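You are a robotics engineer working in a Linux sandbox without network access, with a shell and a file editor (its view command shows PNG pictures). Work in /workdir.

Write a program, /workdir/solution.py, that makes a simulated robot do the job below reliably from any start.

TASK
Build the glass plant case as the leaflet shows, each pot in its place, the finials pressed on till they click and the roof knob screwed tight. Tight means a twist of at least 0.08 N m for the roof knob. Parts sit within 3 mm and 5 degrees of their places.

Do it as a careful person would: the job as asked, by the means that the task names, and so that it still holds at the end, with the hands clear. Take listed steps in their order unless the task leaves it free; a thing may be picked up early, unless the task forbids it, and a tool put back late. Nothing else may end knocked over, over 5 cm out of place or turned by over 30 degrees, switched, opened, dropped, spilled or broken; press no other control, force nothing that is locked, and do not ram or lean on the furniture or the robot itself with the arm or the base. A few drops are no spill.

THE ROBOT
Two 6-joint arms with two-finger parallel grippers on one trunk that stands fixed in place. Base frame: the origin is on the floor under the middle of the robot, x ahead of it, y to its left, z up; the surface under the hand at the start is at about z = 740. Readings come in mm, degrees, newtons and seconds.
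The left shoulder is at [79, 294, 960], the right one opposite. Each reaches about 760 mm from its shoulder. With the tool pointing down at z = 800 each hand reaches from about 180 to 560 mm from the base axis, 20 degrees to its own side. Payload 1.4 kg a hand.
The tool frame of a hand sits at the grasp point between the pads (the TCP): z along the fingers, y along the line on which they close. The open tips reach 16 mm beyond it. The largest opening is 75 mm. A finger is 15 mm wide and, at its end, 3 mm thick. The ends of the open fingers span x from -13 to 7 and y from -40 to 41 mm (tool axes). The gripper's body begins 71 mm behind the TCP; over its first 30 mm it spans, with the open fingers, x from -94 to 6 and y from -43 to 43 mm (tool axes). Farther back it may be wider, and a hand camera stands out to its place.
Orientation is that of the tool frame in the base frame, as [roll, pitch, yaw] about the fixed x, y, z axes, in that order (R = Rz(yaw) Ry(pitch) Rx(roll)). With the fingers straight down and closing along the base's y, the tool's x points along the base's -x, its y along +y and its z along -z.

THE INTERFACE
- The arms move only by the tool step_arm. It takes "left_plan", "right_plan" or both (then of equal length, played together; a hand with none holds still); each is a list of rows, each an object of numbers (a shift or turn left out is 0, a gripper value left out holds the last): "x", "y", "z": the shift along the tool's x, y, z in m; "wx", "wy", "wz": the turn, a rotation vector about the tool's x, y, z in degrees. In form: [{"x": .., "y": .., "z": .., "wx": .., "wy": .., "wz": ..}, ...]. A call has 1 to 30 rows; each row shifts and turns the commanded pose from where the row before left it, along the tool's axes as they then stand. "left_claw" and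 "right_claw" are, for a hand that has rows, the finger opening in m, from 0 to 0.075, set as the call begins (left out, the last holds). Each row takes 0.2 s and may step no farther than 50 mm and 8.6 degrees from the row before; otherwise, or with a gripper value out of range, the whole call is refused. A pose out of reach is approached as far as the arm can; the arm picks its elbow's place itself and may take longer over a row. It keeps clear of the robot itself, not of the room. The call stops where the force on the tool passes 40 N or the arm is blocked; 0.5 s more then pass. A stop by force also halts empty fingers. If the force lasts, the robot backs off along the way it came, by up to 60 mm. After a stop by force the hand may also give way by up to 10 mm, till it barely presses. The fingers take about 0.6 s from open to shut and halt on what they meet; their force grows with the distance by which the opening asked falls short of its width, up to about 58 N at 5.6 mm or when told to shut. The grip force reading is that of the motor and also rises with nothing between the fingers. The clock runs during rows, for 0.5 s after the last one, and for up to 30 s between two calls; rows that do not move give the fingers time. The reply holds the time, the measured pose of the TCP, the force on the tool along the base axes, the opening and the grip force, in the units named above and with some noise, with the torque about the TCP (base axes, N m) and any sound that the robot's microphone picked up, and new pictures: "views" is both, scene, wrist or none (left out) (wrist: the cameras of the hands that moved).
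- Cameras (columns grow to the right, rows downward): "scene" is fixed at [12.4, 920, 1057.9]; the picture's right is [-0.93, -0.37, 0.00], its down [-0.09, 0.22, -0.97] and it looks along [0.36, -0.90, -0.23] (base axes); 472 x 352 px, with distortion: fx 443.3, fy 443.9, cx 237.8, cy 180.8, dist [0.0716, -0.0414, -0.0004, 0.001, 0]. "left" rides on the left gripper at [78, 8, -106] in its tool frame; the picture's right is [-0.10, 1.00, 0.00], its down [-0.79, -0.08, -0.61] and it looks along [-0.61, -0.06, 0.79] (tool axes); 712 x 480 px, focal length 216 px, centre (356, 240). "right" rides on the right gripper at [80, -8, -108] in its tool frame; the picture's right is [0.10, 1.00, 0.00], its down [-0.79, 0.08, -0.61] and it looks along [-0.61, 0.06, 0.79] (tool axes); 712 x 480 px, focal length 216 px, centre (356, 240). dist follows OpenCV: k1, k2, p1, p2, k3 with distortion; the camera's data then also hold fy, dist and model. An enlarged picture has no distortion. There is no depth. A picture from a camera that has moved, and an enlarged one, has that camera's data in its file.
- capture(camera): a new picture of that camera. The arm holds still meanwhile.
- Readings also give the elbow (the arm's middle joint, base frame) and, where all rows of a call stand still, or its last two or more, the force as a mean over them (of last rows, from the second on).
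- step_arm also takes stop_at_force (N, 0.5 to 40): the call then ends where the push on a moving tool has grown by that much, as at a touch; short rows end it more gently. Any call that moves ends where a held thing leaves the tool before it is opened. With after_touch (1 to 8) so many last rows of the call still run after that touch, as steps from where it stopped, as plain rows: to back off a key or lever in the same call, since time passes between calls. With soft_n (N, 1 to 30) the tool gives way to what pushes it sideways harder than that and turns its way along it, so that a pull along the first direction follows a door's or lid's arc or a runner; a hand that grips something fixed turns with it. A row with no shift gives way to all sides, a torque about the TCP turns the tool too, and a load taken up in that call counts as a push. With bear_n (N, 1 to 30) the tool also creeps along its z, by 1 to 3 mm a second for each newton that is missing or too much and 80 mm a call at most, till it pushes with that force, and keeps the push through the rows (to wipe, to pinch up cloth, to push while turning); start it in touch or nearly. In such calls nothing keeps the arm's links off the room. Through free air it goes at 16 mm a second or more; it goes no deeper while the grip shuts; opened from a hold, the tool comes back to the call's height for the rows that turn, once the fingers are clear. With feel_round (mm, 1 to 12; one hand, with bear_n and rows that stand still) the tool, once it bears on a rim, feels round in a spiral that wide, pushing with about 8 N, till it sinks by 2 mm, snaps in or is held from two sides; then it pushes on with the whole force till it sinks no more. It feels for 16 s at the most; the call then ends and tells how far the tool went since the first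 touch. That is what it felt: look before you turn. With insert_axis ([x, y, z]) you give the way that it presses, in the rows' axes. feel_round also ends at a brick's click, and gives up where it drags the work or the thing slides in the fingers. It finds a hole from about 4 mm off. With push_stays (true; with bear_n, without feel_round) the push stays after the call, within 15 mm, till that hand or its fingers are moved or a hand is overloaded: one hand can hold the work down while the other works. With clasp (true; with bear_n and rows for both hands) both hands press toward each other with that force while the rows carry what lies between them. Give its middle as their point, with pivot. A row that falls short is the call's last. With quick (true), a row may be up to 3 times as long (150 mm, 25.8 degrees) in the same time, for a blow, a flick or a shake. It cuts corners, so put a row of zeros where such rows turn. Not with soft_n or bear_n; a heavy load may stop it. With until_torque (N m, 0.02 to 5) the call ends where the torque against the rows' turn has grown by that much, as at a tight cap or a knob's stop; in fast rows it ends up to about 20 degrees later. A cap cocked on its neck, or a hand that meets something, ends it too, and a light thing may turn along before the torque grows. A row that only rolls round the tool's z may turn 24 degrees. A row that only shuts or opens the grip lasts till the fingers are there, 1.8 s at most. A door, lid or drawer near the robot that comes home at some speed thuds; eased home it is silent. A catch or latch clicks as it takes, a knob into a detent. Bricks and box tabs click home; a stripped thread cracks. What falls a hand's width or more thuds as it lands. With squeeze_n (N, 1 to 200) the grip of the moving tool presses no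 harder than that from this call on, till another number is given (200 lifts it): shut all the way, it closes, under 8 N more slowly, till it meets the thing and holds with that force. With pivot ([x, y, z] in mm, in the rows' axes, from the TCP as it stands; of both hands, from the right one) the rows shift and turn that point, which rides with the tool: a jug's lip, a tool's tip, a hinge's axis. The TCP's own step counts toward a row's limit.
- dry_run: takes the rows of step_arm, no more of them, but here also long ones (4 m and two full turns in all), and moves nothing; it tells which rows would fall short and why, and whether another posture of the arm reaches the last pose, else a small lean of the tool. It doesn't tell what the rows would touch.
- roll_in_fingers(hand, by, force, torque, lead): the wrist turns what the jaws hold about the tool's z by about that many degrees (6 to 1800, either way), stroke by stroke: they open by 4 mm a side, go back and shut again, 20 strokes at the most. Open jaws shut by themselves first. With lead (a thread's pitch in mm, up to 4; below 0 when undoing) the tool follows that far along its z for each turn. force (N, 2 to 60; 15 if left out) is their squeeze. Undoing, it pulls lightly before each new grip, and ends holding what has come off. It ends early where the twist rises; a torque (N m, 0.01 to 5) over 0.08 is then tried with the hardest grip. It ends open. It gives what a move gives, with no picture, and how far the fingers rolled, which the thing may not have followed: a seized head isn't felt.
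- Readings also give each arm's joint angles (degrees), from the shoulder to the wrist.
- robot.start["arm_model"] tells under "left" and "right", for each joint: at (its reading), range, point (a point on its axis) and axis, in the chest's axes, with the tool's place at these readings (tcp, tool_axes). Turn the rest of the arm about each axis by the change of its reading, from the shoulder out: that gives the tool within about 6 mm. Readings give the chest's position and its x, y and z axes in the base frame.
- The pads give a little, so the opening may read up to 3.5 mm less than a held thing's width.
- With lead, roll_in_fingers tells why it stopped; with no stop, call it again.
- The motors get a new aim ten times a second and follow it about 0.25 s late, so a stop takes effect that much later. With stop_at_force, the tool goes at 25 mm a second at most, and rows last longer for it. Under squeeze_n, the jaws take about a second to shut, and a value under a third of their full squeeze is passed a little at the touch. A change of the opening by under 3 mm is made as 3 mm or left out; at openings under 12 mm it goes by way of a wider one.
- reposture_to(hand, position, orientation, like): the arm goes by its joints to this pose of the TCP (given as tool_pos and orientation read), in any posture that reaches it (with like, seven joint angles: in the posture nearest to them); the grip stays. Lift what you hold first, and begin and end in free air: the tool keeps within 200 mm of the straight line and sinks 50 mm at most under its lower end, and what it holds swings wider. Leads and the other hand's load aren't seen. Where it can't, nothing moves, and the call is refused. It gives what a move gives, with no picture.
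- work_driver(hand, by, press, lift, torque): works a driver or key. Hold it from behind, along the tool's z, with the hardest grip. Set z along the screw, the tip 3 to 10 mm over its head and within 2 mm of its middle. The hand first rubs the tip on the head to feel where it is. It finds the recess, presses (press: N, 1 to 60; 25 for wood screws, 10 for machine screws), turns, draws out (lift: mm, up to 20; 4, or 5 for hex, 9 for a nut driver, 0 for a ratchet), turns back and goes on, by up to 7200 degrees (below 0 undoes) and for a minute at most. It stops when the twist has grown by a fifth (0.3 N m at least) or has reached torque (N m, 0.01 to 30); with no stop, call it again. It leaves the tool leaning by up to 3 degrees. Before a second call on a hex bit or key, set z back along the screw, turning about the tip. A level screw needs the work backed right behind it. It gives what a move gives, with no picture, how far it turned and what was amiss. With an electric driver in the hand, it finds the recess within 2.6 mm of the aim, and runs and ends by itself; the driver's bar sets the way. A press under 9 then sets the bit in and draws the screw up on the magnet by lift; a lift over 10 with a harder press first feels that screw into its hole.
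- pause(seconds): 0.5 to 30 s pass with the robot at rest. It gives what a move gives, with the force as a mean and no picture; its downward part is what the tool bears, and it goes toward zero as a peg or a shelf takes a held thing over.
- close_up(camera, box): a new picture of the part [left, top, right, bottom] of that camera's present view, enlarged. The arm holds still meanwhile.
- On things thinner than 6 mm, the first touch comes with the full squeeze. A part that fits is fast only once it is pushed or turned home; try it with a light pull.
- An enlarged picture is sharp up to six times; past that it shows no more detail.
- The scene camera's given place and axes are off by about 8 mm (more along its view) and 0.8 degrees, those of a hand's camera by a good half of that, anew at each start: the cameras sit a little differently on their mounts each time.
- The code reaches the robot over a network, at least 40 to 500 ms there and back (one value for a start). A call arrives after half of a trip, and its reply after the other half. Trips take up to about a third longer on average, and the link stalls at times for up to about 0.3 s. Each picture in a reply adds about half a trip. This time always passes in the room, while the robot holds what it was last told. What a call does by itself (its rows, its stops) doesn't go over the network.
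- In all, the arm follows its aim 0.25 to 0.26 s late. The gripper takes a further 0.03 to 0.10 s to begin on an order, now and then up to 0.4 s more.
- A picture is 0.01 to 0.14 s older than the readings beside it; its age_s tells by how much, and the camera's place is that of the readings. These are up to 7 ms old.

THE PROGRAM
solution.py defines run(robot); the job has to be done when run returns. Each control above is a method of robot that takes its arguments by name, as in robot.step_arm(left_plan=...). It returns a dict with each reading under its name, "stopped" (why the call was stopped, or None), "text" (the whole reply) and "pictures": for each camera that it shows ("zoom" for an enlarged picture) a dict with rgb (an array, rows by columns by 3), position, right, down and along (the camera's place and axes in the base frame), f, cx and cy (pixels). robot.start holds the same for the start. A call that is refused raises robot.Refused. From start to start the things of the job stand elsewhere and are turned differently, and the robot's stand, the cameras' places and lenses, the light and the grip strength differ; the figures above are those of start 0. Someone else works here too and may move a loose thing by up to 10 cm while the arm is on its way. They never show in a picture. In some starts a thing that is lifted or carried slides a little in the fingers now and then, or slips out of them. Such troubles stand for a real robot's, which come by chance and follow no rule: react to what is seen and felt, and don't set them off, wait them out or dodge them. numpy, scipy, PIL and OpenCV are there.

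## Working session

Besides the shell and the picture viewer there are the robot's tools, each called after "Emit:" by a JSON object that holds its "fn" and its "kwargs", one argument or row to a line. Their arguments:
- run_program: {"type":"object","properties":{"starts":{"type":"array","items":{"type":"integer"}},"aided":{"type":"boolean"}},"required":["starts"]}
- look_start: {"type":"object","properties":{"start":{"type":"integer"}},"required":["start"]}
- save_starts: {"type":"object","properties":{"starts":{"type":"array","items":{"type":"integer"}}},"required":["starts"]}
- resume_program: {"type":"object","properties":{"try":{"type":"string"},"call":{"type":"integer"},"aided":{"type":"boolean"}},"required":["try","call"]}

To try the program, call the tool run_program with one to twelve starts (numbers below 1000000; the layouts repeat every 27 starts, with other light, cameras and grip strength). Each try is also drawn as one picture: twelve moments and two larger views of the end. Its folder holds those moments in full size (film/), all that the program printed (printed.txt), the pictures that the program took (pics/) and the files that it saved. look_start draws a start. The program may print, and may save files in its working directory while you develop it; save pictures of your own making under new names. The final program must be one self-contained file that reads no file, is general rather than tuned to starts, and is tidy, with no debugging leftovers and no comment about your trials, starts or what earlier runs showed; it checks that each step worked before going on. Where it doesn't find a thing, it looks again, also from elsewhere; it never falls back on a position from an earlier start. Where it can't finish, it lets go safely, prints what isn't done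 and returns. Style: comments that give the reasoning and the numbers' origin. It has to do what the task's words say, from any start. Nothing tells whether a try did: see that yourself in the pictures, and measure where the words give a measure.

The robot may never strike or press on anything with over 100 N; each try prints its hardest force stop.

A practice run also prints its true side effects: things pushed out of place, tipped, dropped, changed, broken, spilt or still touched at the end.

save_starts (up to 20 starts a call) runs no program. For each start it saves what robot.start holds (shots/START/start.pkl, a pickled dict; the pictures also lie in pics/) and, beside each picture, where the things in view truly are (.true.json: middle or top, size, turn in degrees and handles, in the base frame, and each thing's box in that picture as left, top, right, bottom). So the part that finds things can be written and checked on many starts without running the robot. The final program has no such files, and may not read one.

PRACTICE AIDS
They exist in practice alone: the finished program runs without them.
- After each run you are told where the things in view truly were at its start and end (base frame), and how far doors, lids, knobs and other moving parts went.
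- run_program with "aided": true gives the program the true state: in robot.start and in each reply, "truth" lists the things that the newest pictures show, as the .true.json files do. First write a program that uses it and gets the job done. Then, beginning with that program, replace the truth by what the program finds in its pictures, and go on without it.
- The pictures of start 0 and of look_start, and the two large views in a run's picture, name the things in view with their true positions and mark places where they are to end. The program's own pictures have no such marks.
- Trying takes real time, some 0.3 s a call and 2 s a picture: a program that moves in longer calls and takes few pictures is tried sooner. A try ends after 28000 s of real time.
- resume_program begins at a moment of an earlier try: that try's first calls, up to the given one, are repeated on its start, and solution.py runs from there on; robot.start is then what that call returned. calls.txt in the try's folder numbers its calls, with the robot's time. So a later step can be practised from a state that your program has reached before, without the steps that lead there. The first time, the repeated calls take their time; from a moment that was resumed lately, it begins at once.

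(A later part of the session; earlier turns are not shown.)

```bash
cd /workdir && cat dev/src/70_plan.py
```

```text
# ---------------------------------------------------------------------------------------------
# Planning: which hand takes a part in which way, and where the plinth has to stand for that
# ---------------------------------------------------------------------------------------------

LIFT = 26  # a part is lifted straight by this much: the holders' holes are up to 20 mm deep
THREAD = 5.2  # how far the knob sinks as it is screwed on, in about six turns
DETOUR = 0.9  # the cost of putting a part down on the way; an easy hold costs about 0.3


class Seat:
    """A place for a part, on the table or in a `base`.

    entry:  how far above that place the part may first touch what guides it
    aim:    how well it has to be aimed there
    home:   a part that comes to rest lower than this is in; one that rests higher is caught
    guides: the kinds of things in the base that tell best where the place is
    """

    def __init__(self, local, base=None, entry=0.0, aim=0.8, home=3.5, guides=()):
        self.local, self.base = local, base
        self.entry, self.aim, self.home, self.guides = entry, aim, home, guides

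    @property
    def pose(self):
        return self.base.pose @ self.local if self.base else self.local


class Leg:
    """One carry: the arm, its pose in the part's frame, its opening, and the seat with the spin
    about z at which the part arrives there. `choice` is the hold's place in a table of costs."""

    def __init__(self, arm, grip, opening, seat, spin=np.eye(4), choice=None):
        self.arm, self.grip, self.opening = arm, grip, opening
        self.seat, self.spin, self.choice = seat, spin, choice


def raked(thing, frames):
    """Where the middle of a small part ends when the frame that lies round it is moved there."""
    inside = np.clip(place_of(inverse(frames), thing.middle), (-57, -32, 0), (57, 32, 40))
    return (frames[..., :3, :3] @ inside[..., None])[..., 0] + frames[..., :3, 3]


class Planner(Survey):
    def __init__(self, robot):
        super().__init__(robot)
        plinth = self.plinth
        self.kept_clear = []  # solids over the ways of the plinth and the rack
        self.coming = np.zeros((0, PLANES, 4))  # the room that the finished case will take
        self.rack_home = None  # where the rack stood before it was pulled
        self.rng = np.random.default_rng(0)
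        self.sockets = [Seat(shift(x, y, 7), plinth, 17, home=6) for x, y in SOCKETS]
        # A pane has to pass the posts' pins, which end 131 mm above the plinth's top.
        groove = functools.partial(Seat, base=plinth, entry=131, home=5, guides=(PLINTH, POST))
        self.grooves = {LONG_PANE: [groove(shift(0, y, 24)) for y in (55, -55)],
                        SHORT_PANE: [groove(flat_pose(x, 0, 24, 90)) for x in (80, -80)]}
        self.pins = [Seat(shift(x, y, 144), plinth, 11, home=6, guides=(FRAME, POST)) for x, y in SOCKETS]
        self.seats = {GRID: Seat(shift(z=6), plinth, 18, 1.1),
                      FRAME: Seat(shift(z=134), plinth, 21, 1.0, guides=(POST,)),
                      ROOF: Seat(shift(z=137), plinth, 29, 1.1, 3, (FRAME,)),
                      KNOB: Seat(shift(z=199.5 + THREAD), plinth, 3, 0.6, 1.3, (FRAME, FINIAL))}
        slots = [Seat(pane.local, self.rack, 20, home=6) for pane in self.panes]
        holes = [Seat(post.local, self.stand, 17, home=6) for post in self.posts]
        self.holes = {POST: holes + self.sockets, SHORT_PANE: slots[:2], LONG_PANE: slots[2:]}

    def ease(self, kind, poses, rise, solids=None):
        """Costs [pose, arm, spin, grip] of holding a thing at these poses: for joints near their
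        limits, a leaning hand and, if solids are given, little room and a blocked view."""
        poses = np.reshape(poses, (-1, 4, 4))
        upright = lean_of(poses[0]) < 45
        spins = kind.spins if upright else kind.spins[:1]
        usable = kind.level | (not upright)
        tools = poses[:, None, None] @ spins[:, None] @ kind.grips[usable]
        path = np.array([tools, tools @ shift(z=-kind.back), raised(tools, rise)])
        costs = np.full((len(poses), 2, len(spins), len(usable)), np.inf)
        for index, arm in enumerate(self.arms):
            q = arm.joints_for(path)
            slack = arm.kin.slack(q).min(0)
            cost = np.where(slack > 1.5, np.exp(-np.abs(slack) / 7), np.inf) + ((180 - lean_of(tools)) / 90) ** 2
            for opening in np.unique(kind.openings) if solids is not None else ():
                some = np.isfinite(cost) & (kind.openings[usable] == opening)
                if some.any():
                    room = self.clearance(arm, q[:, some], opening, solids).reshape(3, -1).min(0)
                    cost[some] += np.where(room > -1, 0.9 * np.exp(-np.abs(room + 1) / 4), np.inf)
                    eyes = place_of(path[1][some], arm.model.given_mount[:3, 3])
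                    cost[some] += np.mean([hidden(solids, point, eyes, -1)
                                           for point in apply(poses[0], thinned(kind.shape.hull, 7))], 0)
            costs[:, index][..., usable] = cost
        costs[..., kind.exact:] += 0.15
        return costs + 0.6 * kind.askew

    def takeable(self, thing, solids):
        return np.isfinite(self.ease(thing.kind, thing.pose, LIFT, solids)).any()

    def loose(self):
        """The parts that lie on the table by themselves."""
        return [thing for thing in self.things
                if len(thing.kind.grips) and not (thing.base or thing.lost or thing is self.plinth)]

    def is_free(self, seat):
        return all(norm(thing.pose[:3, 3] - seat.pose[:3, 3]) > 5 for thing in self.things)

    def ground(self, without=()):
        """The things on the table as plain boxes."""
        return [thing.shape.bounds @ inverse(thing.pose) for thing in self.things
                if not (thing in without or thing.base or thing.lost)]

    def spots(self, thing):
        """Free seats where a part may be put down and taken anew. Room that is kept clear is only
        used if there is no other."""
        holes = [seat for seat in self.holes.get(thing.kind, ()) if self.is_free(seat)]
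        if thing.kind in self.holes and (thing.kind is not POST or thing.base in (self.stand, self.plinth)):
            return holes
        x, y, yaw = self.rng.uniform((200, -560, 0), (680, 600, 360), (16000, 3)).T
        yaw[::2] = 90 * np.round(yaw[::2] / 90)  # a large part fits best along the table's edge
        stances = np.array([thing.kind.stances[0], thing.stance(thing.pose)])
        poses = flat_pose(x, y, TABLE, yaw) @ stances[self.rng.integers(0, 2, len(x))]
        poses = poses[norm(poses[:, :2, 3] - thing.pose[:2, 3], axis=1) > 15]
        for avoided in (self.ground([thing]), self.kept_clear):
            free = poses
            for point in (thing.shape.middle, *self.rng.permutation(thing.shape.filling)):
                points = footprint(place_of(free, point))
                free = free[(depth_outside(np.array(avoided), points) > 12) & (self.on_mat(points) > 3)]
            poses = free if len(free) > 2 or avoided is not self.kept_clear else poses
        return holes + [Seat(pose, aim=4, home=6) for pose in poses[:200]]

    def plan(self, thing, seat, detour=DETOUR, failed=(), held=None):
        """The next leg towards the seat: straight there, or to a spot where it can be taken in a
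        better way or by the other hand. Without a seat, just to any free spot. The legs that have
        `failed` blur the costs, so that they are not tried over and over. `held` is the leg under way."""
        kind, now = thing.kind, self.solids([thing])
        later = now if seat else np.concatenate([now, self.coming])

        def costs_at(seat, solids=now):
            costs = self.ease(kind, seat.pose, max(seat.entry + 12, LIFT), solids)[0]
            if seat is self.seats[KNOB]:  # the hand has to go on turning from there
                costs = costs + 0.15 * sum(np.isinf(np.roll(costs, spins, 1)) for spins in range(1, 11))
            if seat.base:
                costs[..., kind.exact:] = np.inf
            for leg in filter(None, failed):
                costs[leg.choice[0], :, leg.choice[2]] += 0.6 if leg.seat is seat else 0.15
            return costs + self.rng.uniform(0, 0.15 * len(failed), costs.shape)

        def exposure(pose):
            way = np.linspace(pose[:3, 3], seat.pose[:3, 3] if seat else pose[:3, 3], 12)
            return kind.brass * self.hazard(way).mean() * (norm(way[-1] - way[0]) + 50) / 250

        if held:
            here = np.full((2, kind.fold, len(kind.grips)), np.inf)
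            here[held.choice] = 0
        else:
            here = costs_at(Seat(thing.pose))
        start, best = here.min(1), (np.inf,)
        if seat:
            there = costs_at(seat)
            end = there.min(1)
            best = ((start + end).min() + exposure(thing.pose), seat, there)

        def by_way_of(spot, costs):
            hold = costs.min(-2)
            onward = (hold + end).min((-2, -1)) if seat else hold.min((-2, -1))
            # Where no single stop will do, one that gets the part into easy reach is a step ahead,
            # the more so if it can be stood upright from there.
            ahead = (hold + np.where(kind.level & (lean_of(kind.grips) > 120), 4, 6)).min((-2, -1))
            return (start + hold).min((-2, -1)) + np.minimum(onward, ahead) + detour + exposure(spot.pose)

        if not seat or best[0] > start.min() + end.min() + detour:
            spots = self.spots(thing)
            rough = [by_way_of(spot, self.ease(kind, spot.pose, LIFT)[0]) for spot in spots]
            for count, index in enumerate(np.argsort(rough)[:60]):
                costs = costs_at(spots[index], later)
                best = min(best, (by_way_of(spots[index], costs), spots[index], costs), key=lambda way: way[0])
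                if count >= 8 and best[0] < 5:
                    break
        if not np.isfinite(best[0]):
            raise Trouble("no hand can carry the %s" % thing.name)
        _, seat, there = best
        arm, grip = np.unravel_index((start + there.min(1)).argmin(), start.shape)
        first, last = here[arm, :, grip].argmin(), there[arm, :, grip].argmin()
        return Leg(self.arms[arm], kind.spins[first] @ kind.grips[grip], kind.openings[grip], seat,
                   kind.spins[last] @ inverse(kind.spins[first]), (arm, first, grip))

    def hardest(self, kind, seats):
        """Of the free seats the one that is hardest to reach: it goes first, while there is room."""
        seats = [seat for seat in seats if self.is_free(seat)]
        costs = self.ease(kind, [seat.pose for seat in seats], seats[0].entry + 12)
        arm = self.ease(kind, [thing.pose for thing in self.things if thing.kind is kind and thing.base is not self.plinth],
                        LIFT).min((0, 2, 3)).argmin()
        return seats[costs[:, arm, :, :kind.exact].min((1, 2)).argmax()]

    def turnable(self, arm, tools, knob):
        q = arm.joints_for(tools)
        return (arm.kin.slack(q) > 2) & (self.clearance(arm, q, 40, self.solids([knob])) > 1)

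    def stroke(self, knob):
        """The arm and the tool poses for the longest clockwise turn of the knob. The fingers are
        44 mm off the wrist's axis, so turning takes reach, of which a leaning hand has more. They
        hold deep, since the knob will sink."""
        ways = []
        for arm, lean in itertools.product(self.arms, (0, 15, 30)):
            grip = pinches((0, 0, 18 - THREAD), 7, (lean,))[0] @ shift(x=3)
            tools = knob.pose @ turn(Z_AXIS, -np.arange(0, 540, 6)) @ grip
            fine = self.turnable(arm, tools, knob) & self.turnable(arm, tools @ shift(z=-KNOB.back), knob)
            for first in np.flatnonzero(fine[:60]):
                count = np.logical_and.accumulate(fine[first:first + 26]).sum()
                ways.append((6 * count - 2 * lean, arm, tools[first:first + count]))
        if not ways:
            raise Trouble("no hand can turn the knob")
        return max(ways, key=lambda way: way[0])[1:]

    def slide_leg(self, thing, handle, goal, solids):
        """The cost and the leg for sliding a thing to a goal by a handle that is part of it."""
        kind, poses = handle.kind, between(thing.pose, goal, np.linspace(0, 1, 3)) @ inverse(thing.pose) @ handle.pose
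        costs = sum(self.ease(kind, pose, 0, solids)[0] for pose in poses)
        arm, spin, grip = np.unravel_index(costs.argmin(), costs.shape)
        return costs.min(), Leg(self.arms[arm], kind.spins[spin] @ kind.grips[grip], kind.openings[grip], Seat(goal))

    def rake_way(self, thing, solids):
        """How the frame may serve to draw in a small part that lies out of reach: the seat at
        which it is laid round the part and the one to which it is pulled, or None."""
        base = min((arm.kin.base for arm in self.arms), key=lambda base: norm(thing.middle[:2] - base))
        yaw, x, y, aside, pull = combinations(range(0, 180, 15), (-43, 0, 43), (-21, 0, 21), range(-30, 31, 15), (60, 90))
        far = flat_pose(*thing.middle[:2], TABLE, yaw) @ shift(-x, -y)
        way = turn(Z_AXIS, bearing(base - thing.middle[:2]) + aside)[:, :3, 0] * pull[:, None]
        near = shift(*way.T) @ far
        drawn = norm(raked(thing, near)[:, :2] - base, axis=1)
        fits = drawn < 660
        for part in np.linspace(0, 1.2, 7):
            points = apply(shift(*part * way[fits].T) @ far[fits], rectangle(92, 67, 5, 8)[:, :3])
            fits[fits] = depth_outside(solids[1:], points).min(1, initial=99) > 9
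        for index in np.flatnonzero(fits)[np.argsort(norm(far[fits, :2, 3] - base, axis=1))[:10]]:
            frame = Thing("frame", FRAME, far[index])
            if self.slide_leg(frame, frame, near[index], solids)[0] < 4:
                return Seat(far[index], entry=2 * (thing.middle[2] - TABLE), aim=3, home=6), near[index]
        return None

    def rack_site(self):
        """Where the rack has to stand for the farthest pane in it, and to free the pots behind it;
        with the last pane it goes back. The wrist lies in the plane of a pane that the hand grips,
        so no lean of the hand helps with one that is out of reach."""
        now, family = self.rack.pose, self.family(self.rack)
        home = now if self.rack_home is None else self.rack_home
        pane = max(family[1:], key=lambda pane: pane.local[1, 3])
        pulls = np.arange(0, 200, 8)
        # A pull may end 14 mm short, since the pane rocks in its slot and the arm gives.
        sites, ends = (np.concatenate([[now], home @ shift(y=-ways)]) for ways in (pulls, np.maximum(pulls - 14, 0)))
        groove = self.hardest(pane.kind, self.grooves[pane.kind])
        there = np.minimum(self.ease(pane.kind, groove.pose, groove.entry + 12).min(2), 2)
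        costs = (np.maximum(self.ease(pane.kind, ends @ pane.local, LIFT).min(2), 0.22) + there).min((1, 2))
        costs += gap(home, sites)[0] / (500 if family[2:] else 60) + 0.2 * (np.arange(len(sites)) > 0)
        rack = np.concatenate([thing.shape.solids @ inverse(thing.pose) for thing in family]) @ now
        behind = [pot for pot in self.loose() if pot.kind is POT and place_of(inverse(home), pot.middle)[1] > 50]
        for index in np.argsort(costs):
            if all(self.takeable(pot, np.concatenate([self.FIXED, rack @ inverse(ends[index])])) for pot in behind):
                return sites[index]
        return sites[costs.argmin()]

    def swept(self, thing, goal):
        return list(thing.shape.bounds @ inverse(between(thing.pose, goal, np.linspace(0, 1, 8))))

    def in_the_way(self, thing, goal, room=10):
        solids = np.array(self.swept(thing, goal))
        others = [other for other in self.things if not (other is thing or other.base or other.lost)]
        return [other for other in others
                if depth_outside(solids, footprint(apply(other.pose, other.shape.filling))).min() < room]

    def site_costs(self, sites):
        """How hard the building is with the plinth at each of these poses."""
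        if len(sites) > 120:
            return np.concatenate([self.site_costs(some) for some in np.array_split(sites, 2)])
        total = np.zeros(len(sites))
        jobs = [(POST, self.sockets), *self.grooves.items(), (FINIAL, self.pins)]
        for kind, seats in jobs + [(kind, [self.seats[kind]]) for kind in (FRAME, ROOF, KNOB)]:
            # Panes can't be handed over, and posts only by way of a socket.
            holder = {POST: self.stand, LONG_PANE: self.rack, SHORT_PANE: self.rack}.get(kind)
            extra = np.zeros(2)
            if holder:
                extra[np.argmax([norm(holder.middle[:2] - arm.kin.base) for arm in self.arms])] = 1 if kind is POST else 9
            for seat in seats:
                costs = self.ease(kind.sparse, sites @ seat.local, seat.entry + 12).min((2, 3))
                # A seat that is only just in reach may turn out not to be.
                total += np.minimum((costs + 3 * np.maximum(costs - 0.4, 0) + extra).min(1), 9)
        return total

    def best_site(self, stuck):
        """Where the plinth should stand, and the leg that drags it there (None if it does).
        Things in the way can be put aside, except those that are `stuck`."""
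        plinth, now = self.plinth, self.plinth.pose
        x, y, spin = combinations(range(280, 470, 20), range(-60, 260, 24), range(-36, 37, 12))
        sites = flat_pose(x, y, TABLE, yaw_of(now) + spin)
        holders = self.swept(self.rack, self.rack_site())
        holders += [thing.shape.bounds @ inverse(thing.pose) for thing in (self.stand, self.easel)]
        points = apply(sites, plinth.shape.filling[plinth.shape.filling[:, 2] < 5] + (0, 0, 5))
        room, inside = depth_outside(np.array(holders), points).min(1), self.on_mat(points).min(1)

        # Pulled by a wall, the plinth swings round like a trailer; its weight bears about 100 mm
        # from its middle. A hold will do if that swing is about the wanted one.
        holds = (PLINTH.spins[:, None] @ PLINTH.grips).reshape(-1, 4, 4)
        held = place_of(holds, (0, 0, 7))
        lever, way = held @ now[:3, :3].T, apply(sites, held) - apply(now, held)
        before, length = wrapped(bearing(lever) - bearing(way)), norm(lever[:, :2], axis=1)
        decay = np.exp(-norm(way, axis=2) * length / (length ** 2 + 100 ** 2))
        swing = 2 * np.degrees(np.arctan(np.tan(np.radians(before) / 2) * decay)) - before
        awkward = ((swing - spin[:, None]) / 8) ** 2 + (before / 110) ** 4

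        keep = (room > 12) & (inside > -22) & (awkward.min(1) < 1.5)  # the table has a rim beyond the mat
        keep &= (gap(now, sites)[0] > 18) | (spin != 0)  # a drag is not more exact than that
        sites, awkward = sites[keep], awkward[keep]
        costs = (self.site_costs(sites) + gap(now, sites)[0] / 250 + np.exp(-room[keep] / 20)
                 + np.maximum(-inside[keep], 0) / 30)
        best = (self.site_costs(now[None])[0] - 0.7, None)
        here = self.ease(PLINTH, now, 0, self.solids([plinth]))[0].reshape(2, -1)
        for index in np.argsort(costs)[:40]:
            site = sites[index]
            others = self.in_the_way(plinth, site)
            cost = costs[index] + sum(np.inf if other in stuck else 0.3 + other.shape.radius / 100
                                      for other in others)
            if cost < best[0]:
                there = self.ease(PLINTH, site, 0, self.solids([plinth] + others))[0].reshape(2, -1)
                hold = here + there + awkward[index]
                arm, grip = np.unravel_index(hold.argmin(), hold.shape)
                leg = Leg(self.arms[arm], holds[grip], PLINTH.openings[0], Seat(site))
                best = min(best, (cost + hold.min() / 2, leg), key=lambda way: way[0])
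        return best[1]
```

```bash
cd /workdir && cat dev/src/75_hands.py
```

```text
# ---------------------------------------------------------------------------------------------
# Taking and setting down. The last millimetres always go by what the hand's own camera sees of
# the part and of its seat, so that the arm's remaining errors cancel.
# ---------------------------------------------------------------------------------------------

IN_HAND = (1.2, 0.4, 1.2, 0.6, 1.5, 0.6)  # how a part may be off in the tool frame; the pads fix y


class Hands(Planner):
    def see(self, things, views, doubt, pose=None):
        """Fits things that are fixed to one another; unless that is clear, also with more doubt."""
        shape, blockers = as_one(things), self.blockers(things)
        views = [view.behind(blockers) for view in views]
        best, to_beat = None, 0.42 if things[0] is self.roof else 0.5  # its white ribs fade against the case
        for factor in (1, 3, 7):
            fit = fit_pose(shape, things[0].pose if pose is None else pose, factor * doubt, views)
            if fit.good(to_beat):
                best, to_beat = fit.pose, fit.share + 0.06
                if fit.share > (0.65 if fit.surprise < 1.8 else 0.84):
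                    break
        if best is None:
            raise Trouble("the %s is not where it was expected" % things[0].name)
        return best

    def can_show(self, view, thing):
        return len(visible_edges(thing.shape, thing.pose, view.behind(self.blockers([thing])))) > 45

    def look_again(self, thing, arm=None, like=None):
        """Looks from well above at a thing on the table. Says whether it had moved."""
        before = thing.pose
        view = self.look_at(thing.middle, thing.shape.radius + 55, self.family(thing), arm and [arm], like)
        merit, seen, _ = self.judge(thing, before, [view], 4)
        thing.put(NOWHERE)
        if merit < 0.75:  # a holder that is off by one hole would still fit quite well
            search = Search([view.behind(self.blockers())], 4, before[:2, 3], [thing.shape.radius + 110] * 2)
            rival = self.guesses(thing, search, thing.kind.stances, 4)[0]
            if rival[0] > merit + 0.08:
                merit, seen, _ = rival
        if merit > 0.45:
            thing.lay(seen)
        elif not self.look_for([thing], before[:3, 3]):
            if not len(thing.kind.grips) or thing is self.plinth:
                thing.put(before)  # what it holds is still to be kept clear of
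            raise Trouble("the %s was not found" % thing.name)
        # Of the poses that look alike, the one nearest to the old one is the true one.
        if lean_of(thing.pose) < 45:
            thing.put(min(thing.pose @ thing.kind.spins, key=lambda pose: gap(pose, before)[1]))
        return norm(place_of(before, thing.shape.middle) - thing.middle) > 8 or gap(before, thing.pose)[1] > 8

    def locate(self, thing, seats=()):
        """Finds a part that is not where it should be: in a hole near by, or on the table."""
        near = self.plinth.middle if thing.lost else thing.middle
        thing.put(NOWHERE)
        seats = [seat for seat in (*seats, *self.holes.get(thing.kind, ()))
                 if seat.base and self.is_free(seat) and norm(seat.pose[:2, 3] - near[:2]) < 150]
        pane = thing.kind in self.grooves  # lying flat it is too wide for the fingers
        self.eyes = []
        for seat in sorted(seats, key=lambda seat: norm(seat.pose[:2, 3] - near[:2])) * (3 if pane else 1):
            view = self.look_at(place_of(seat.pose, thing.shape.middle), thing.shape.radius + 30)
            merit, seen, _ = self.judge(thing, seat.pose, [view], 2)
            if merit > 0.6 and gap(seen, seat.pose)[0] < (15 if pane else 8):  # a pane leans in its slot
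                self.eyes = []
                return thing.put(seat.pose, seat.base)
            self.eyes.append(view.eye)
        if pane or not self.look_for([thing], near):
            raise Trouble("the %s was not found" % thing.name)

    def withdraw(self, arm, distance, opening, wait=3):
        """Opens the fingers and draws them back along themselves, as far as the arm can."""
        arm.held_width = 0.0
        tools = arm.pose @ shift(z=-np.linspace(0, distance, 8))
        reached = np.logical_and.accumulate(arm.kin.slack(arm.joints_for(tools)) > -8)
        arm.slide(tools[max(reached.sum() - 1, 0)], stride=20, wait=wait, opening=max(opening, 13))

    def grasp(self, thing, leg):
        """Closes the fingers on a thing. Gives its pose in the tool frame."""
        arm, kind = leg.arm, thing.kind
        self.travel(arm, thing.pose @ leg.grip @ shift(z=-kind.back), opening=leg.opening)
        view = arm.view(thing.middle, thing.shape.radius + 25)
        doubt = table_doubt(thing.pose, view, 1.5)
        if thing.base:  # it may lean in its hole, a pane in its slot by 4 degrees
            doubt = np.hstack([doubt, np.diag([0, 0, 0, 2.5 if thing.base is self.rack else 0.6, 0.6, 0])])
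        # Where little of it can show from here, the look from above has to do.
        tool = (self.see([thing], [view], doubt) if self.can_show(view, thing) else thing.pose) @ leg.grip
        if gap(tool, thing.pose @ leg.grip)[0] > 12:
            raise Trouble("the %s has moved" % thing.name)
        try:
            # The joints follow unevenly, so all but a slight correction is made on its own.
            clear = tool @ shift(z=-kind.back)
            off, turned = gap(clear, arm.pose)
            if off + 2 * turned > 5:
                arm.slide(clear)
                arm.settle(clear, within=2)
            free = arm.force
            if (arm.slide(clear @ shift(z=8), tool, stride=20) or gap(tool, arm.pose)[0] > 9
                    or norm(arm.force - free) > 18):
                raise Trouble("the fingers could not get round the %s" % thing.name)
            arm.settle(tool, within=1.2)
            missed = to_vector(inverse(tool) @ arm.pose)
            arm.set_fingers(0)
            if not max(kind.width - 4.5, 1) < arm.width < leg.opening - 8 or norm(missed[:3]) > 4:
                raise Trouble("the fingers did not close well on the %s" % thing.name)
        except Trouble:
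            self.withdraw(arm, kind.back, leg.opening)
            raise
        arm.held_width = arm.width
        # The pads centre it and square it up; along them it stays as it was.
        return inverse(leg.grip @ from_vector(missed * [1, 0, 1, 0, 1, 0]))

    def take(self, thing, leg):
        """Lifts a part. Fingers that come askew turn a slender one to lie along them, and it is left so."""
        arm, home = leg.arm, Seat(thing.local, thing.base)
        local = self.grasp(thing, leg)
        if thing.kind.askew[leg.choice[2]] and thing.kind in (FINIAL, POST):
            return self.let_go(arm, thing)
        within = [] if home.base else self.in_the_way(thing, thing.pose, 0)
        # The fingertips reach 33 mm down a post, so beyond that they would tell if it stayed behind.
        rise = max([34 if thing.kind is POST else LIFT] + [2 * (other.middle[2] - TABLE) + 5 for other in within])
        thing.local, thing.base, gripped = local, arm, arm.aimed
        if home.base is self.rack:
            self.lean_inwards(arm, thing, home)
        arm.slide(raised(arm.aimed, rise + 3), stride=12)
        if home.base:
            self.lift_clear(arm, thing, home, gripped)

    @staticmethod
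    def lean_inwards(arm, pane, slot):
        """A pane that leans away from the light rack's middle wedges ever more as the rack tips up
        with it. Leaning towards the middle, by half its play, it comes free by that."""
        hinge = slot.pose @ shift(z=10)
        wanted = 2 * np.sign(inverse(slot.local)[1, 3])
        lean = np.degrees(np.arcsin(hinge[:3, 1] @ pane.pose[:3, 2]))
        arm.slide(hinge @ turn(X_AXIS, lean - wanted) @ inverse(hinge) @ arm.aimed, stride=8)

    def came_along(self, holder, thing, home, view):
        """Whether the picture shows a holder rather hanging on the lifted part than where it stood."""
        view = view.behind(self.blockers([holder]))
        hanging = shift(*thing.pose[:3, 3] - home.pose[:3, 3]) @ holder.pose
        doubt = np.hstack([table_doubt(hanging, view, 1.0), doubt_about(hanging, thing.pose, [1.5, 1.5, 4, 3, 3, 0.5])])
        stayed = fit_pose(holder.shape, holder.pose, table_doubt(holder.pose, view, 1.0), [view])
        fit = fit_pose(holder.shape, hanging, doubt, [view])
        return fit.good(max(stayed.share + 0.12, 0.55)) and fit.pose[2, 3] > TABLE + 7

    def lift_clear(self, arm, thing, home, gripped):
        """A part that sticks, or that has slid in the fingers, is still in its holder and would
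        take that along. `gripped` is where the tool was before the lift."""
        top = thing.middle[2]
        for _ in range(3):
            view = arm.view(thing.middle, thing.shape.radius + 20)
            doubt = np.hstack([doubt_about(thing.pose, arm.pose, IN_HAND), np.diag([0, 0, 14, 0, 0, 0])])
            fit = fit_pose(thing.shape, thing.pose, doubt, [view.behind(self.blockers([thing]))])
            if self.came_along(home.base, thing, home, view):
                arm.slide(gripped, stride=8)
            elif fit.good() and abs(self.height(thing, fit.pose)) > 5:
                thing.put(fit.pose, arm)
            else:
                return
            if self.height(thing, home.pose) < 11:  # well inside, so it can be gripped anew
                thing.put(home.pose, home.base)
                self.let_go(arm, thing)
                raise Trouble("the %s did not come out of the %s" % (thing.name, home.base.name))
            arm.slide(raised(arm.aimed, max(top - thing.middle[2], 0)), stride=12)

    @staticmethod
    def feet(thing):
        """The corners of a part's foot, in its own frame."""
        x, y, _ = thing.shape.filling.max(0)
        return np.array([(a * x, b * y, 0) for a, b in CORNERS])

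    def see_both(self, arm, thing, seat):
        """Looks at the held part and its seat, whole and close up. Gives the seat's pose."""
        feet = self.feet(thing)
        views = [arm.view(thing.middle, max(thing.shape.radius + 20, 100 if seat.base else 0))]
        if seat.base:
            spots = apply(thing.pose, feet if thing.shape.radius > 76 else [(0, 0, 0)])
            spots = spots[::2] if feet[0, 1] < 5 else spots
            views += [arm.view(spot, 38) for spot in spots if len(spots) < 2 or views[0].shows(spot[None] + 0.0)]
        doubt = doubt_about(thing.pose, arm.pose, IN_HAND)
        try:
            thing.put(self.see([thing], views, doubt), arm)
        except Trouble:
            if seat.base:
                raise
        if not seat.base:
            return seat.pose  # on the table it is set down by touch
        guides = [other for other in self.family(seat.base) if other.kind in seat.guides] or [seat.base]
        known = guides[0].pose
        off = self.see(guides, views, table_doubt(known, views[0], 1.0)) @ inverse(known)
        if seat is self.seats[KNOB]:  # the roof has a little play on the frame
            views = [view.behind(self.blockers([self.roof])) for view in views]
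            play = np.diag([1.2, 1.2, 0.3, 0.1, 0.1, 0.5])
            off = fit_pose(ROOF.shape, off @ self.roof.pose, play, views).pose @ inverse(self.roof.pose)
        return off @ seat.pose

    def hover(self, thing, leg):
        """Brings the part over its seat. Gives the pose at which it will be home, as seen from there."""
        arm, seat = leg.arm, leg.seat
        self.travel(arm, raised(seat.pose @ leg.spin, seat.entry + 12) @ inverse(thing.local))
        for _ in range(3):
            goal = self.see_both(arm, thing, seat) @ leg.spin
            above = raised(goal, seat.entry + 12)
            if norm(apply(above, self.feet(thing)) - apply(thing.pose, self.feet(thing)), axis=1).max() < 9:
                break
            arm.slide(above @ inverse(thing.local))
        return goal

    @staticmethod
    def height(thing, goal):
        return thing.middle[2] - place_of(goal, thing.shape.middle)[2]

    def lower(self, arm, thing, goal, seat):
        """Lowers the part till it rests on something, and gives its height there. The arm is a
        spring of about 2 N per mm, so the way that it lags behind its command tells of a touch
        better than its force reading."""
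        feet = apply(thing.local, self.feet(thing))
        tool = goal @ inverse(thing.local)
        arm.slide(raised(tool, seat.entry + 4))
        arm.settle(raised(tool, seat.entry + 4), feet, seat.aim)
        free, height, weight = min(arm.lag, 1), self.height(thing, goal), arm.force[2]
        while height > -4:
            # Short steps, so that being caught costs 25 N at most.
            step = np.clip(height + 6 - (arm.lag - free), 4, 9 if height > seat.entry - 32 else 13)
            stopped = arm.nudge(raised(tool, height), feet.mean(0), 0.4, step)
            before, height = height, self.height(thing, goal)
            slight = 2.5 if arm.force[2] - weight > 9 else 4.5 if before - height < 0.6 * step else 8
            if stopped or arm.lag - free > slight:
                break
        return height

    def press_on(self, thing, leg):
        """Grips a part where it sits and pushes harder and harder, till the click or to about 30 N.
        The wrist gives way under the push, so the tool is steered back to its line at each step."""
        arm = leg.arm
        arm.clicked = False
        foot = self.grasp(thing, leg)[:3, 3]
        tool, free = arm.pose, min(arm.force[2], 3)
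        arm.held_width = 0.0
        for _ in range(14):
            if (arm.clicked or arm.force[2] - free > 28
                    or arm.nudge(raised(tool, arm.pose[2, 3] - tool[2, 3]), foot, 0.7, 4)):
                break
        self.let_go(arm, thing)

    def start_thread(self, arm, knob):
        """The knob sits on just the tip of its stud, and would fall at a touch, till it is turned."""
        axis = shift(*knob.pose[:3, 3])
        tools = axis @ turn(Z_AXIS, -np.arange(0, 200, 6)) @ inverse(axis) @ shift(*arm.sag) @ arm.aimed
        fine = np.logical_and.accumulate(self.turnable(arm, tools, knob))
        arm.follow(arm.joints_for(shift(*-arm.sag) @ tools[:max(fine.sum(), 1)]), 30, until_torque=0.3)

    def screw_on(self, knob):
        """Turns the knob stroke by stroke till it binds. Squeezing with 35 N, the pads slip on it at
        about 0.5 N m, which spares the thread; 0.2 N m stands clear of the reading's noise and is
        well over the 0.08 N m that count as tight."""
        arm, tools = self.stroke(knob)
        local = self.grasp(knob, Leg(arm, inverse(knob.pose) @ tools[0], KNOB.openings[0], None))
        axis = shift(*place_of(arm.pose @ local, (0, 0, 18)))
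        tools = axis @ turn(Z_AXIS, -6 * np.arange(len(tools))) @ inverse(axis) @ arm.aimed
        arm.held_width, friction, tight = 0.0, None, False
        for _ in range(600 // len(tools)):  # ten turns
            arm.set_fingers(0, squeeze_n=35)
            if arm.width < KNOB.width - 6:
                break
            if arm.follow(arm.joints_for(raised(tools, -2.5)), 45, until_torque=0.25):
                # A stop takes the strain off, so the twist is put on once more to be read at rest.
                arm.slide(axis @ turn(Z_AXIS, -9) @ inverse(axis) @ arm.pose, stride=12)
            friction = np.clip(arm.twist, 0, 0.15) if friction is None else friction
            tight = arm.twist - friction > 0.2
            if tight:
                break
            arm.follow(arm.joints_for(tools[gap(tools, arm.pose)[1].argmin()::-1]), 45, 3, opening=35)
        self.let_go(arm, knob)
        if not tight:
            raise Trouble("the knob did not get tight")
        knob.put(raised(self.seats[KNOB].pose, -THREAD), self.plinth)

    def let_go(self, arm, thing):
        """Takes the strain off the arm first, or it would spring against the part. On the table,
        the fingertips must not be left bearing on it."""
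        arm.slide(raised(shift(*-0.7 * arm.sag) @ arm.pose, -1 if thing.base else 1))
        self.withdraw(arm, thing.kind.back, max(arm.width, thing.kind.width) + (20 if thing.kind is KNOB else 9))

    def check_seated(self, arm, thing, goal):
        """Looks whether the part has stayed where it was let go."""
        view = arm.view(thing.middle, thing.shape.radius + 25)
        if not self.can_show(view, thing):
            return  # a pane may be hidden by a post; it was felt to be home
        doubt = np.hstack([table_doubt(goal, view, 1.0, 0.5), np.diag([0, 0, 0, 0.6, 0.6, 0])])
        # Since it was felt to be home, a fair fit there counts for more than a better one elsewhere.
        fit = fit_pose(thing.shape, goal, doubt, [view.behind(self.blockers([thing]))])
        seen = fit.pose if fit.good(0.58) else self.see([thing], [view], doubt, goal)
        off = place_of(seen, thing.shape.middle) - place_of(goal, thing.shape.middle)
        ray = unit(thing.middle - view.eye)
        off -= 0.6 * (off @ ray) * ray  # one picture tells the distance least well
        if norm(off[:2]) > 2.8 or abs(off[2]) > 4 or lean_of(inverse(goal) @ seen) > 4:
            thing.put(seen, thing.base)
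            raise Trouble("the %s does not sit in its place" % thing.name)

    def set_down(self, thing, leg):
        arm, seat = leg.arm, leg.seat
        # If the seen place does not take it, places round that are tried.
        for x, y in ((0, 0), (0, 0), (1.2, 0), (-1.2, 0), (0, 1.2), (0, -1.2)):
            goal = shift(x, y) @ self.hover(thing, leg)
            arm.clicked = False
            height = self.lower(arm, thing, goal, seat)
            if seat is self.seats[KNOB]:  # it drops so little that only a picture can tell
                height = self.height(thing, self.see_both(arm, thing, seat))
            if height < seat.home:
                break
            arm.slide(raised(goal, seat.entry + 12) @ inverse(thing.local), stride=15)
        else:
            raise Trouble("the %s does not go in" % thing.name)
        if seat is self.seats[KNOB]:
            self.start_thread(arm, thing)
        thing.put(seat.pose @ leg.spin, seat.base)
        self.let_go(arm, thing)
        if seat.base and seat not in (*self.pins, self.seats[KNOB]):  # those are yet to be made fast
            self.check_seated(arm, thing, goal)
```

```bash
cd /workdir && cat dev/src/80_job.py; cat dev/build.py
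```

```text
# ---------------------------------------------------------------------------------------------
# The job, in the leaflet's order
# ---------------------------------------------------------------------------------------------

class Job(Hands):
    def __init__(self, robot):
        super().__init__(robot)
        self.leg = None  # the latest one
        self.waiting = []  # parts for which room is being made
        self.front = 1  # which of the plinth's long sides faces the robot

    @contextlib.contextmanager
    def optional(self):
        """For what only makes the job easier: trouble just ends it, unless a hand is left loaded."""
        try:
            yield
        except Trouble:
            if any(map(self.carried, self.arms)):
                raise

    def make_room(self, thing):
        """Sees to it that a hand can get at a part: puts its neighbours aside, or draws it in."""
        near = sorted((other for other in self.loose() if other not in self.waiting + [thing]),
                      key=lambda other: norm(other.middle - thing.middle))[:4]
        choices = [others for count in (0, 1, 2) for others in itertools.combinations(near, count)]
        small = thing.shape.radius < 45 and not self.frame.base
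        for rake, others in itertools.product((False, True) if small else (False,), choices):
            solids = self.solids([thing, *others] + [self.frame] * rake)
            if self.rake_way(thing, solids) if rake else self.takeable(thing, solids):
                break
        else:
            return
        kept_clear, waiting = self.kept_clear, self.waiting
        try:
            self.waiting = waiting + [thing]
            self.kept_clear = kept_clear + [block(235, 110, 0, 50, -105) @ shift(*-thing.pose[:2, 3], -TABLE)]
            for other in others:
                self.carry(other, None)
            if rake:
                self.rake(thing)
        finally:
            self.kept_clear, self.waiting = kept_clear, waiting

    def rake(self, thing):
        frame = self.frame
        self.look_again(thing)
        way = self.rake_way(thing, self.solids([thing, frame]))
        if way:
            self.carry(frame, way[0])
            near = way[1] @ inverse(way[0].pose) @ frame.pose
            self.drag(frame, frame, self.slide_leg(frame, frame, near, self.solids([thing, frame]))[1])
            thing.put(shift(*raked(thing, frame.pose) - thing.middle) @ thing.pose)
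            self.carry(frame, None)
            self.look_again(thing)

    def fetch(self, thing, seat, detour, failed):
        """Looks once more where a part is, and picks it up for its next leg."""
        if thing.lost:
            self.locate(thing)
        for _ in range(3):
            self.make_room(thing)
            leg = self.plan(thing, seat, detour, failed)
            like = leg.arm.joints_for(thing.pose @ leg.grip @ shift(z=-100))
            if not self.look_again(thing.base or thing, leg.arm, like):
                break
        self.leg = leg
        self.take(thing, leg)

    def recover(self, thing, troubles):
        """After trouble with a part: gets the hand into free air and finds out how things stand."""
        leg = self.leg
        if thing.base in self.arms and leg.arm.slipped:
            thing.put(thing.pose)
            self.withdraw(leg.arm, thing.kind.back, leg.opening, 1)
            self.locate(thing, [leg.seat])
        elif thing.base in self.arms:
            if leg.seat.base:
                depth = leg.seat.entry + 12 - self.height(thing, leg.seat.pose)
                if depth > 3 and norm(thing.pose[:2, 3] - leg.seat.pose[:2, 3]) < 20:
                    leg.arm.slide(raised(leg.arm.pose, depth), stride=15)
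                self.look_again(leg.seat.base)
        elif thing.base and troubles > 1:
            self.look_again(thing.base)
            self.locate(thing, [leg.seat] if leg else [])

    def carry(self, thing, seat):
        """Brings a part to its seat, by as many legs as it takes; with no seat, out of the way."""
        self.leg = self.leg if thing.base in self.arms else None
        legs, failed, upset = 0, [], False
        while legs < 9:
            try:
                if upset:
                    upset = False
                    self.recover(thing, len(failed))
                detour = DETOUR * (1 + legs)
                if thing.base in self.arms:
                    self.leg = self.plan(thing, seat, detour, failed, self.leg)
                else:
                    self.fetch(thing, seat, detour, failed)
                if thing.base in self.arms:
                    self.set_down(thing, self.leg)
                    if self.leg.seat is seat or not seat:
                        return
                legs += 1
            except Trouble:
                failed += [self.leg] * (3 if thing.lost else 1)  # two searches at most
                legs, upset = 0, True
                if len(failed) > 5:
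                    raise
        raise Trouble("the %s could not be brought to its place" % thing.name)

    def clear_way(self, thing, goal, stuck):
        """Puts aside what is in a thing's way. What cannot be moved is added to `stuck`."""
        for other in self.in_the_way(thing, goal):
            if other not in stuck:
                with self.optional():
                    self.plan(other, None)
                    self.carry(other, None)
                if other in self.in_the_way(thing, goal, 5):
                    stuck.append(other)
                    return False
        return True

    def drag(self, thing, handle, leg):
        """Slides a thing over the table to the leg's seat, by a handle that is part of it."""
        arm = leg.arm
        local = self.grasp(handle, leg) @ inverse(handle.pose) @ thing.pose
        try:
            tool = leg.seat.pose @ inverse(local)
            arm.slide(tool, stride=16)
            # The soft arm trails by up to 3 mm for each newton of friction, which is made up for.
            for _ in range(3):
                off = gap(tool, arm.pose)[0]
                if off < 5 or arm.nudge(tool, (0, 0, 0), min(0.9, 25 / off)):
                    break
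        finally:
            thing.lay(arm.pose @ local)
            arm.held_width = 0.0
            self.let_go(arm, handle)
        self.look_again(thing, arm)

    def reserve(self, site):
        """Keeps what is put aside from where the plinth and the rack will go."""
        self.kept_clear = self.swept(self.plinth, site) + self.swept(self.rack, self.rack_site())
        self.coming = block(104, 79, 0, 190)[None] @ inverse(site)

    def site_plinth(self):
        plinth, stuck = self.plinth, [self.rack, self.stand, self.easel]
        for _ in range(8):
            leg = self.best_site(stuck)
            if not leg:
                break
            self.reserve(leg.seat.pose)
            with self.optional():
                if self.clear_way(plinth, leg.seat.pose, stuck) and not self.look_again(plinth, leg.arm):
                    self.drag(plinth, plinth, leg)
        self.reserve(plinth.pose)
        self.front = 1 if plinth.pose[0, 1] > 0 else -1

    def site_rack(self):
        """Pulls the rack by its first pane as far as is needed, and takes it back by the last."""
        rack = self.rack
        for _ in range(4):
            site, panes = self.rack_site(), self.family(rack)[1:]
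            if gap(site, rack.pose)[0] < 1:
                return
            with self.optional():
                self.clear_way(rack, site, [self.plinth, self.stand, self.easel])
                if not self.look_again(rack):
                    pane = min(panes, key=lambda pane: pane.local[1, 3])
                    cost, leg = self.slide_leg(rack, pane, site, self.solids([rack, *panes]))
                    if np.isfinite(cost):
                        self.rack_home = rack.pose if self.rack_home is None else self.rack_home
                        self.drag(rack, pane, leg)

    def gather(self):
        """Moves the parts that the case would shut in, or that lie out of reach, while there is
        room and the frame is at hand."""
        for thing in (self.frame, self.knob, *self.finials, self.roof):
            with self.optional():
                if thing.lost:
                    self.locate(thing)
                later = np.concatenate([self.solids(self.loose() + self.posts + self.panes), self.coming])
                if not self.takeable(thing, later):
                    self.carry(thing, None)

    def plant(self, colour):
        """The leaflet shows the case with a long side to the front, which is the one nearer to the
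        robot: orange and blue stand at the back, orange and yellow on the left."""
        x, y = {"orange": (-36, 22), "blue": (36, 22), "yellow": (-36, -22), "white": (36, -22)}[colour]
        seat = Seat(shift(self.front * x, self.front * y, 6), self.plinth, 14, 1.0, 6)
        pot = next(pot for pot in self.pots if colour in pot.name)
        if not self.takeable(pot, self.solids(self.loose())):
            self.site_rack()
        self.carry(pot, seat)

    def fit_next(self, things, seats):
        """Takes the part that is easiest to get at to the hardest of the free seats."""
        loose = [thing for thing in things if thing.base is not self.plinth]
        thing = min(loose, key=lambda thing: min(norm(thing.middle - (*arm.kin.base, TABLE)) for arm in self.arms))
        seat = self.hardest(thing.kind, seats)
        self.carry(thing, seat)
        return thing, seat

    def fit_pane(self, pane):
        self.site_rack()
        self.carry(pane, self.hardest(pane.kind, self.grooves[pane.kind]))

    def fit_finial(self):
        """The leaning hand that brings a finial is too soft to press it home, so it is gripped
        anew from above."""
        finial, pin = self.fit_next(self.finials, self.pins)
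        failed = []
        while not self.leg.arm.clicked:
            if len(failed) > 3:
                raise Trouble("a finial did not click")
            self.leg = self.plan(finial, pin, np.inf, failed)
            failed.append(self.leg)
            try:
                self.press_on(finial, self.leg)
            except Trouble:
                self.look_again(self.plinth)
                self.locate(finial, [pin])
                if not finial.base:
                    self.carry(finial, pin)

    def fit_knob(self):
        seat = self.seats[KNOB]
        for last_chance in (False, False, True):
            if not self.knob.base:
                self.carry(self.knob, seat)
            try:
                return self.screw_on(self.knob)
            except Trouble:
                if last_chance:
                    raise
                self.look_again(self.plinth)
                self.locate(self.knob, [seat])

    def stand_down(self):
        """Puts down what a hand still holds, and takes both hands clear."""
        for arm in sorted(self.arms, key=lambda arm: arm.parked):
            held = self.carried(arm)
            with contextlib.suppress(Trouble):
                if held:
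                    self.carry(held, None)
            with contextlib.suppress(Trouble):
                if self.carried(arm):
                    self.abandon(arm, held)
                self.park(arm)

    def abandon(self, arm, thing):
        """Lowers a part that nothing will take till it rests on what is below, and leaves it there."""
        arm.slide(raised(arm.pose, TABLE - apply(thing.pose, thing.shape.hull)[:, 2].min() - 5), stop_at_force=8)
        thing.put(thing.pose)
        self.let_go(arm, thing)

    def steps(self):
        yield "finding the parts", self.survey
        yield "bringing the plinth within reach", self.site_plinth
        yield "the grid", functools.partial(self.carry, self.grid, self.seats[GRID])
        for colour in POT_COLOURS:
            yield "the %s pot" % colour, functools.partial(self.plant, colour)
        yield "the posts", self.gather
        for _ in range(4):
            yield "the posts", functools.partial(self.fit_next, self.posts, self.sockets)
        for pane in self.panes[::-1]:  # the nearest is the handle by which the rack is moved
            yield "the panes", functools.partial(self.fit_pane, pane)
        yield "the frame", self.gather
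        yield "the frame", functools.partial(self.carry, self.frame, self.seats[FRAME])
        for _ in range(4):
            yield "the finials", self.fit_finial
        yield "the roof", functools.partial(self.carry, self.roof, self.seats[ROOF])
        yield "the knob", self.fit_knob


def run(robot):
    job = Job(robot)
    steps = list(job.steps())
    try:
        while steps:
            steps[0][1]()
            del steps[0]
    except (Trouble, robot.Refused) as trouble:
        print("Stopped, because %s. Not done: %s." % (trouble, ", ".join(dict(steps))))
    job.stand_down()
"""python3 dev/build.py [extra files...] : concatenates dev/src/[0-8]*.py and the extras into solution.py"""
import glob,sys
files=sorted(glob.glob('/workdir/dev/src/[0-8]*.py'))+sys.argv[1:]
open('/workdir/solution.py','w').write(''.join(open(f).read() for f in files))
compile(open('/workdir/solution.py').read(),'solution.py','exec')
```

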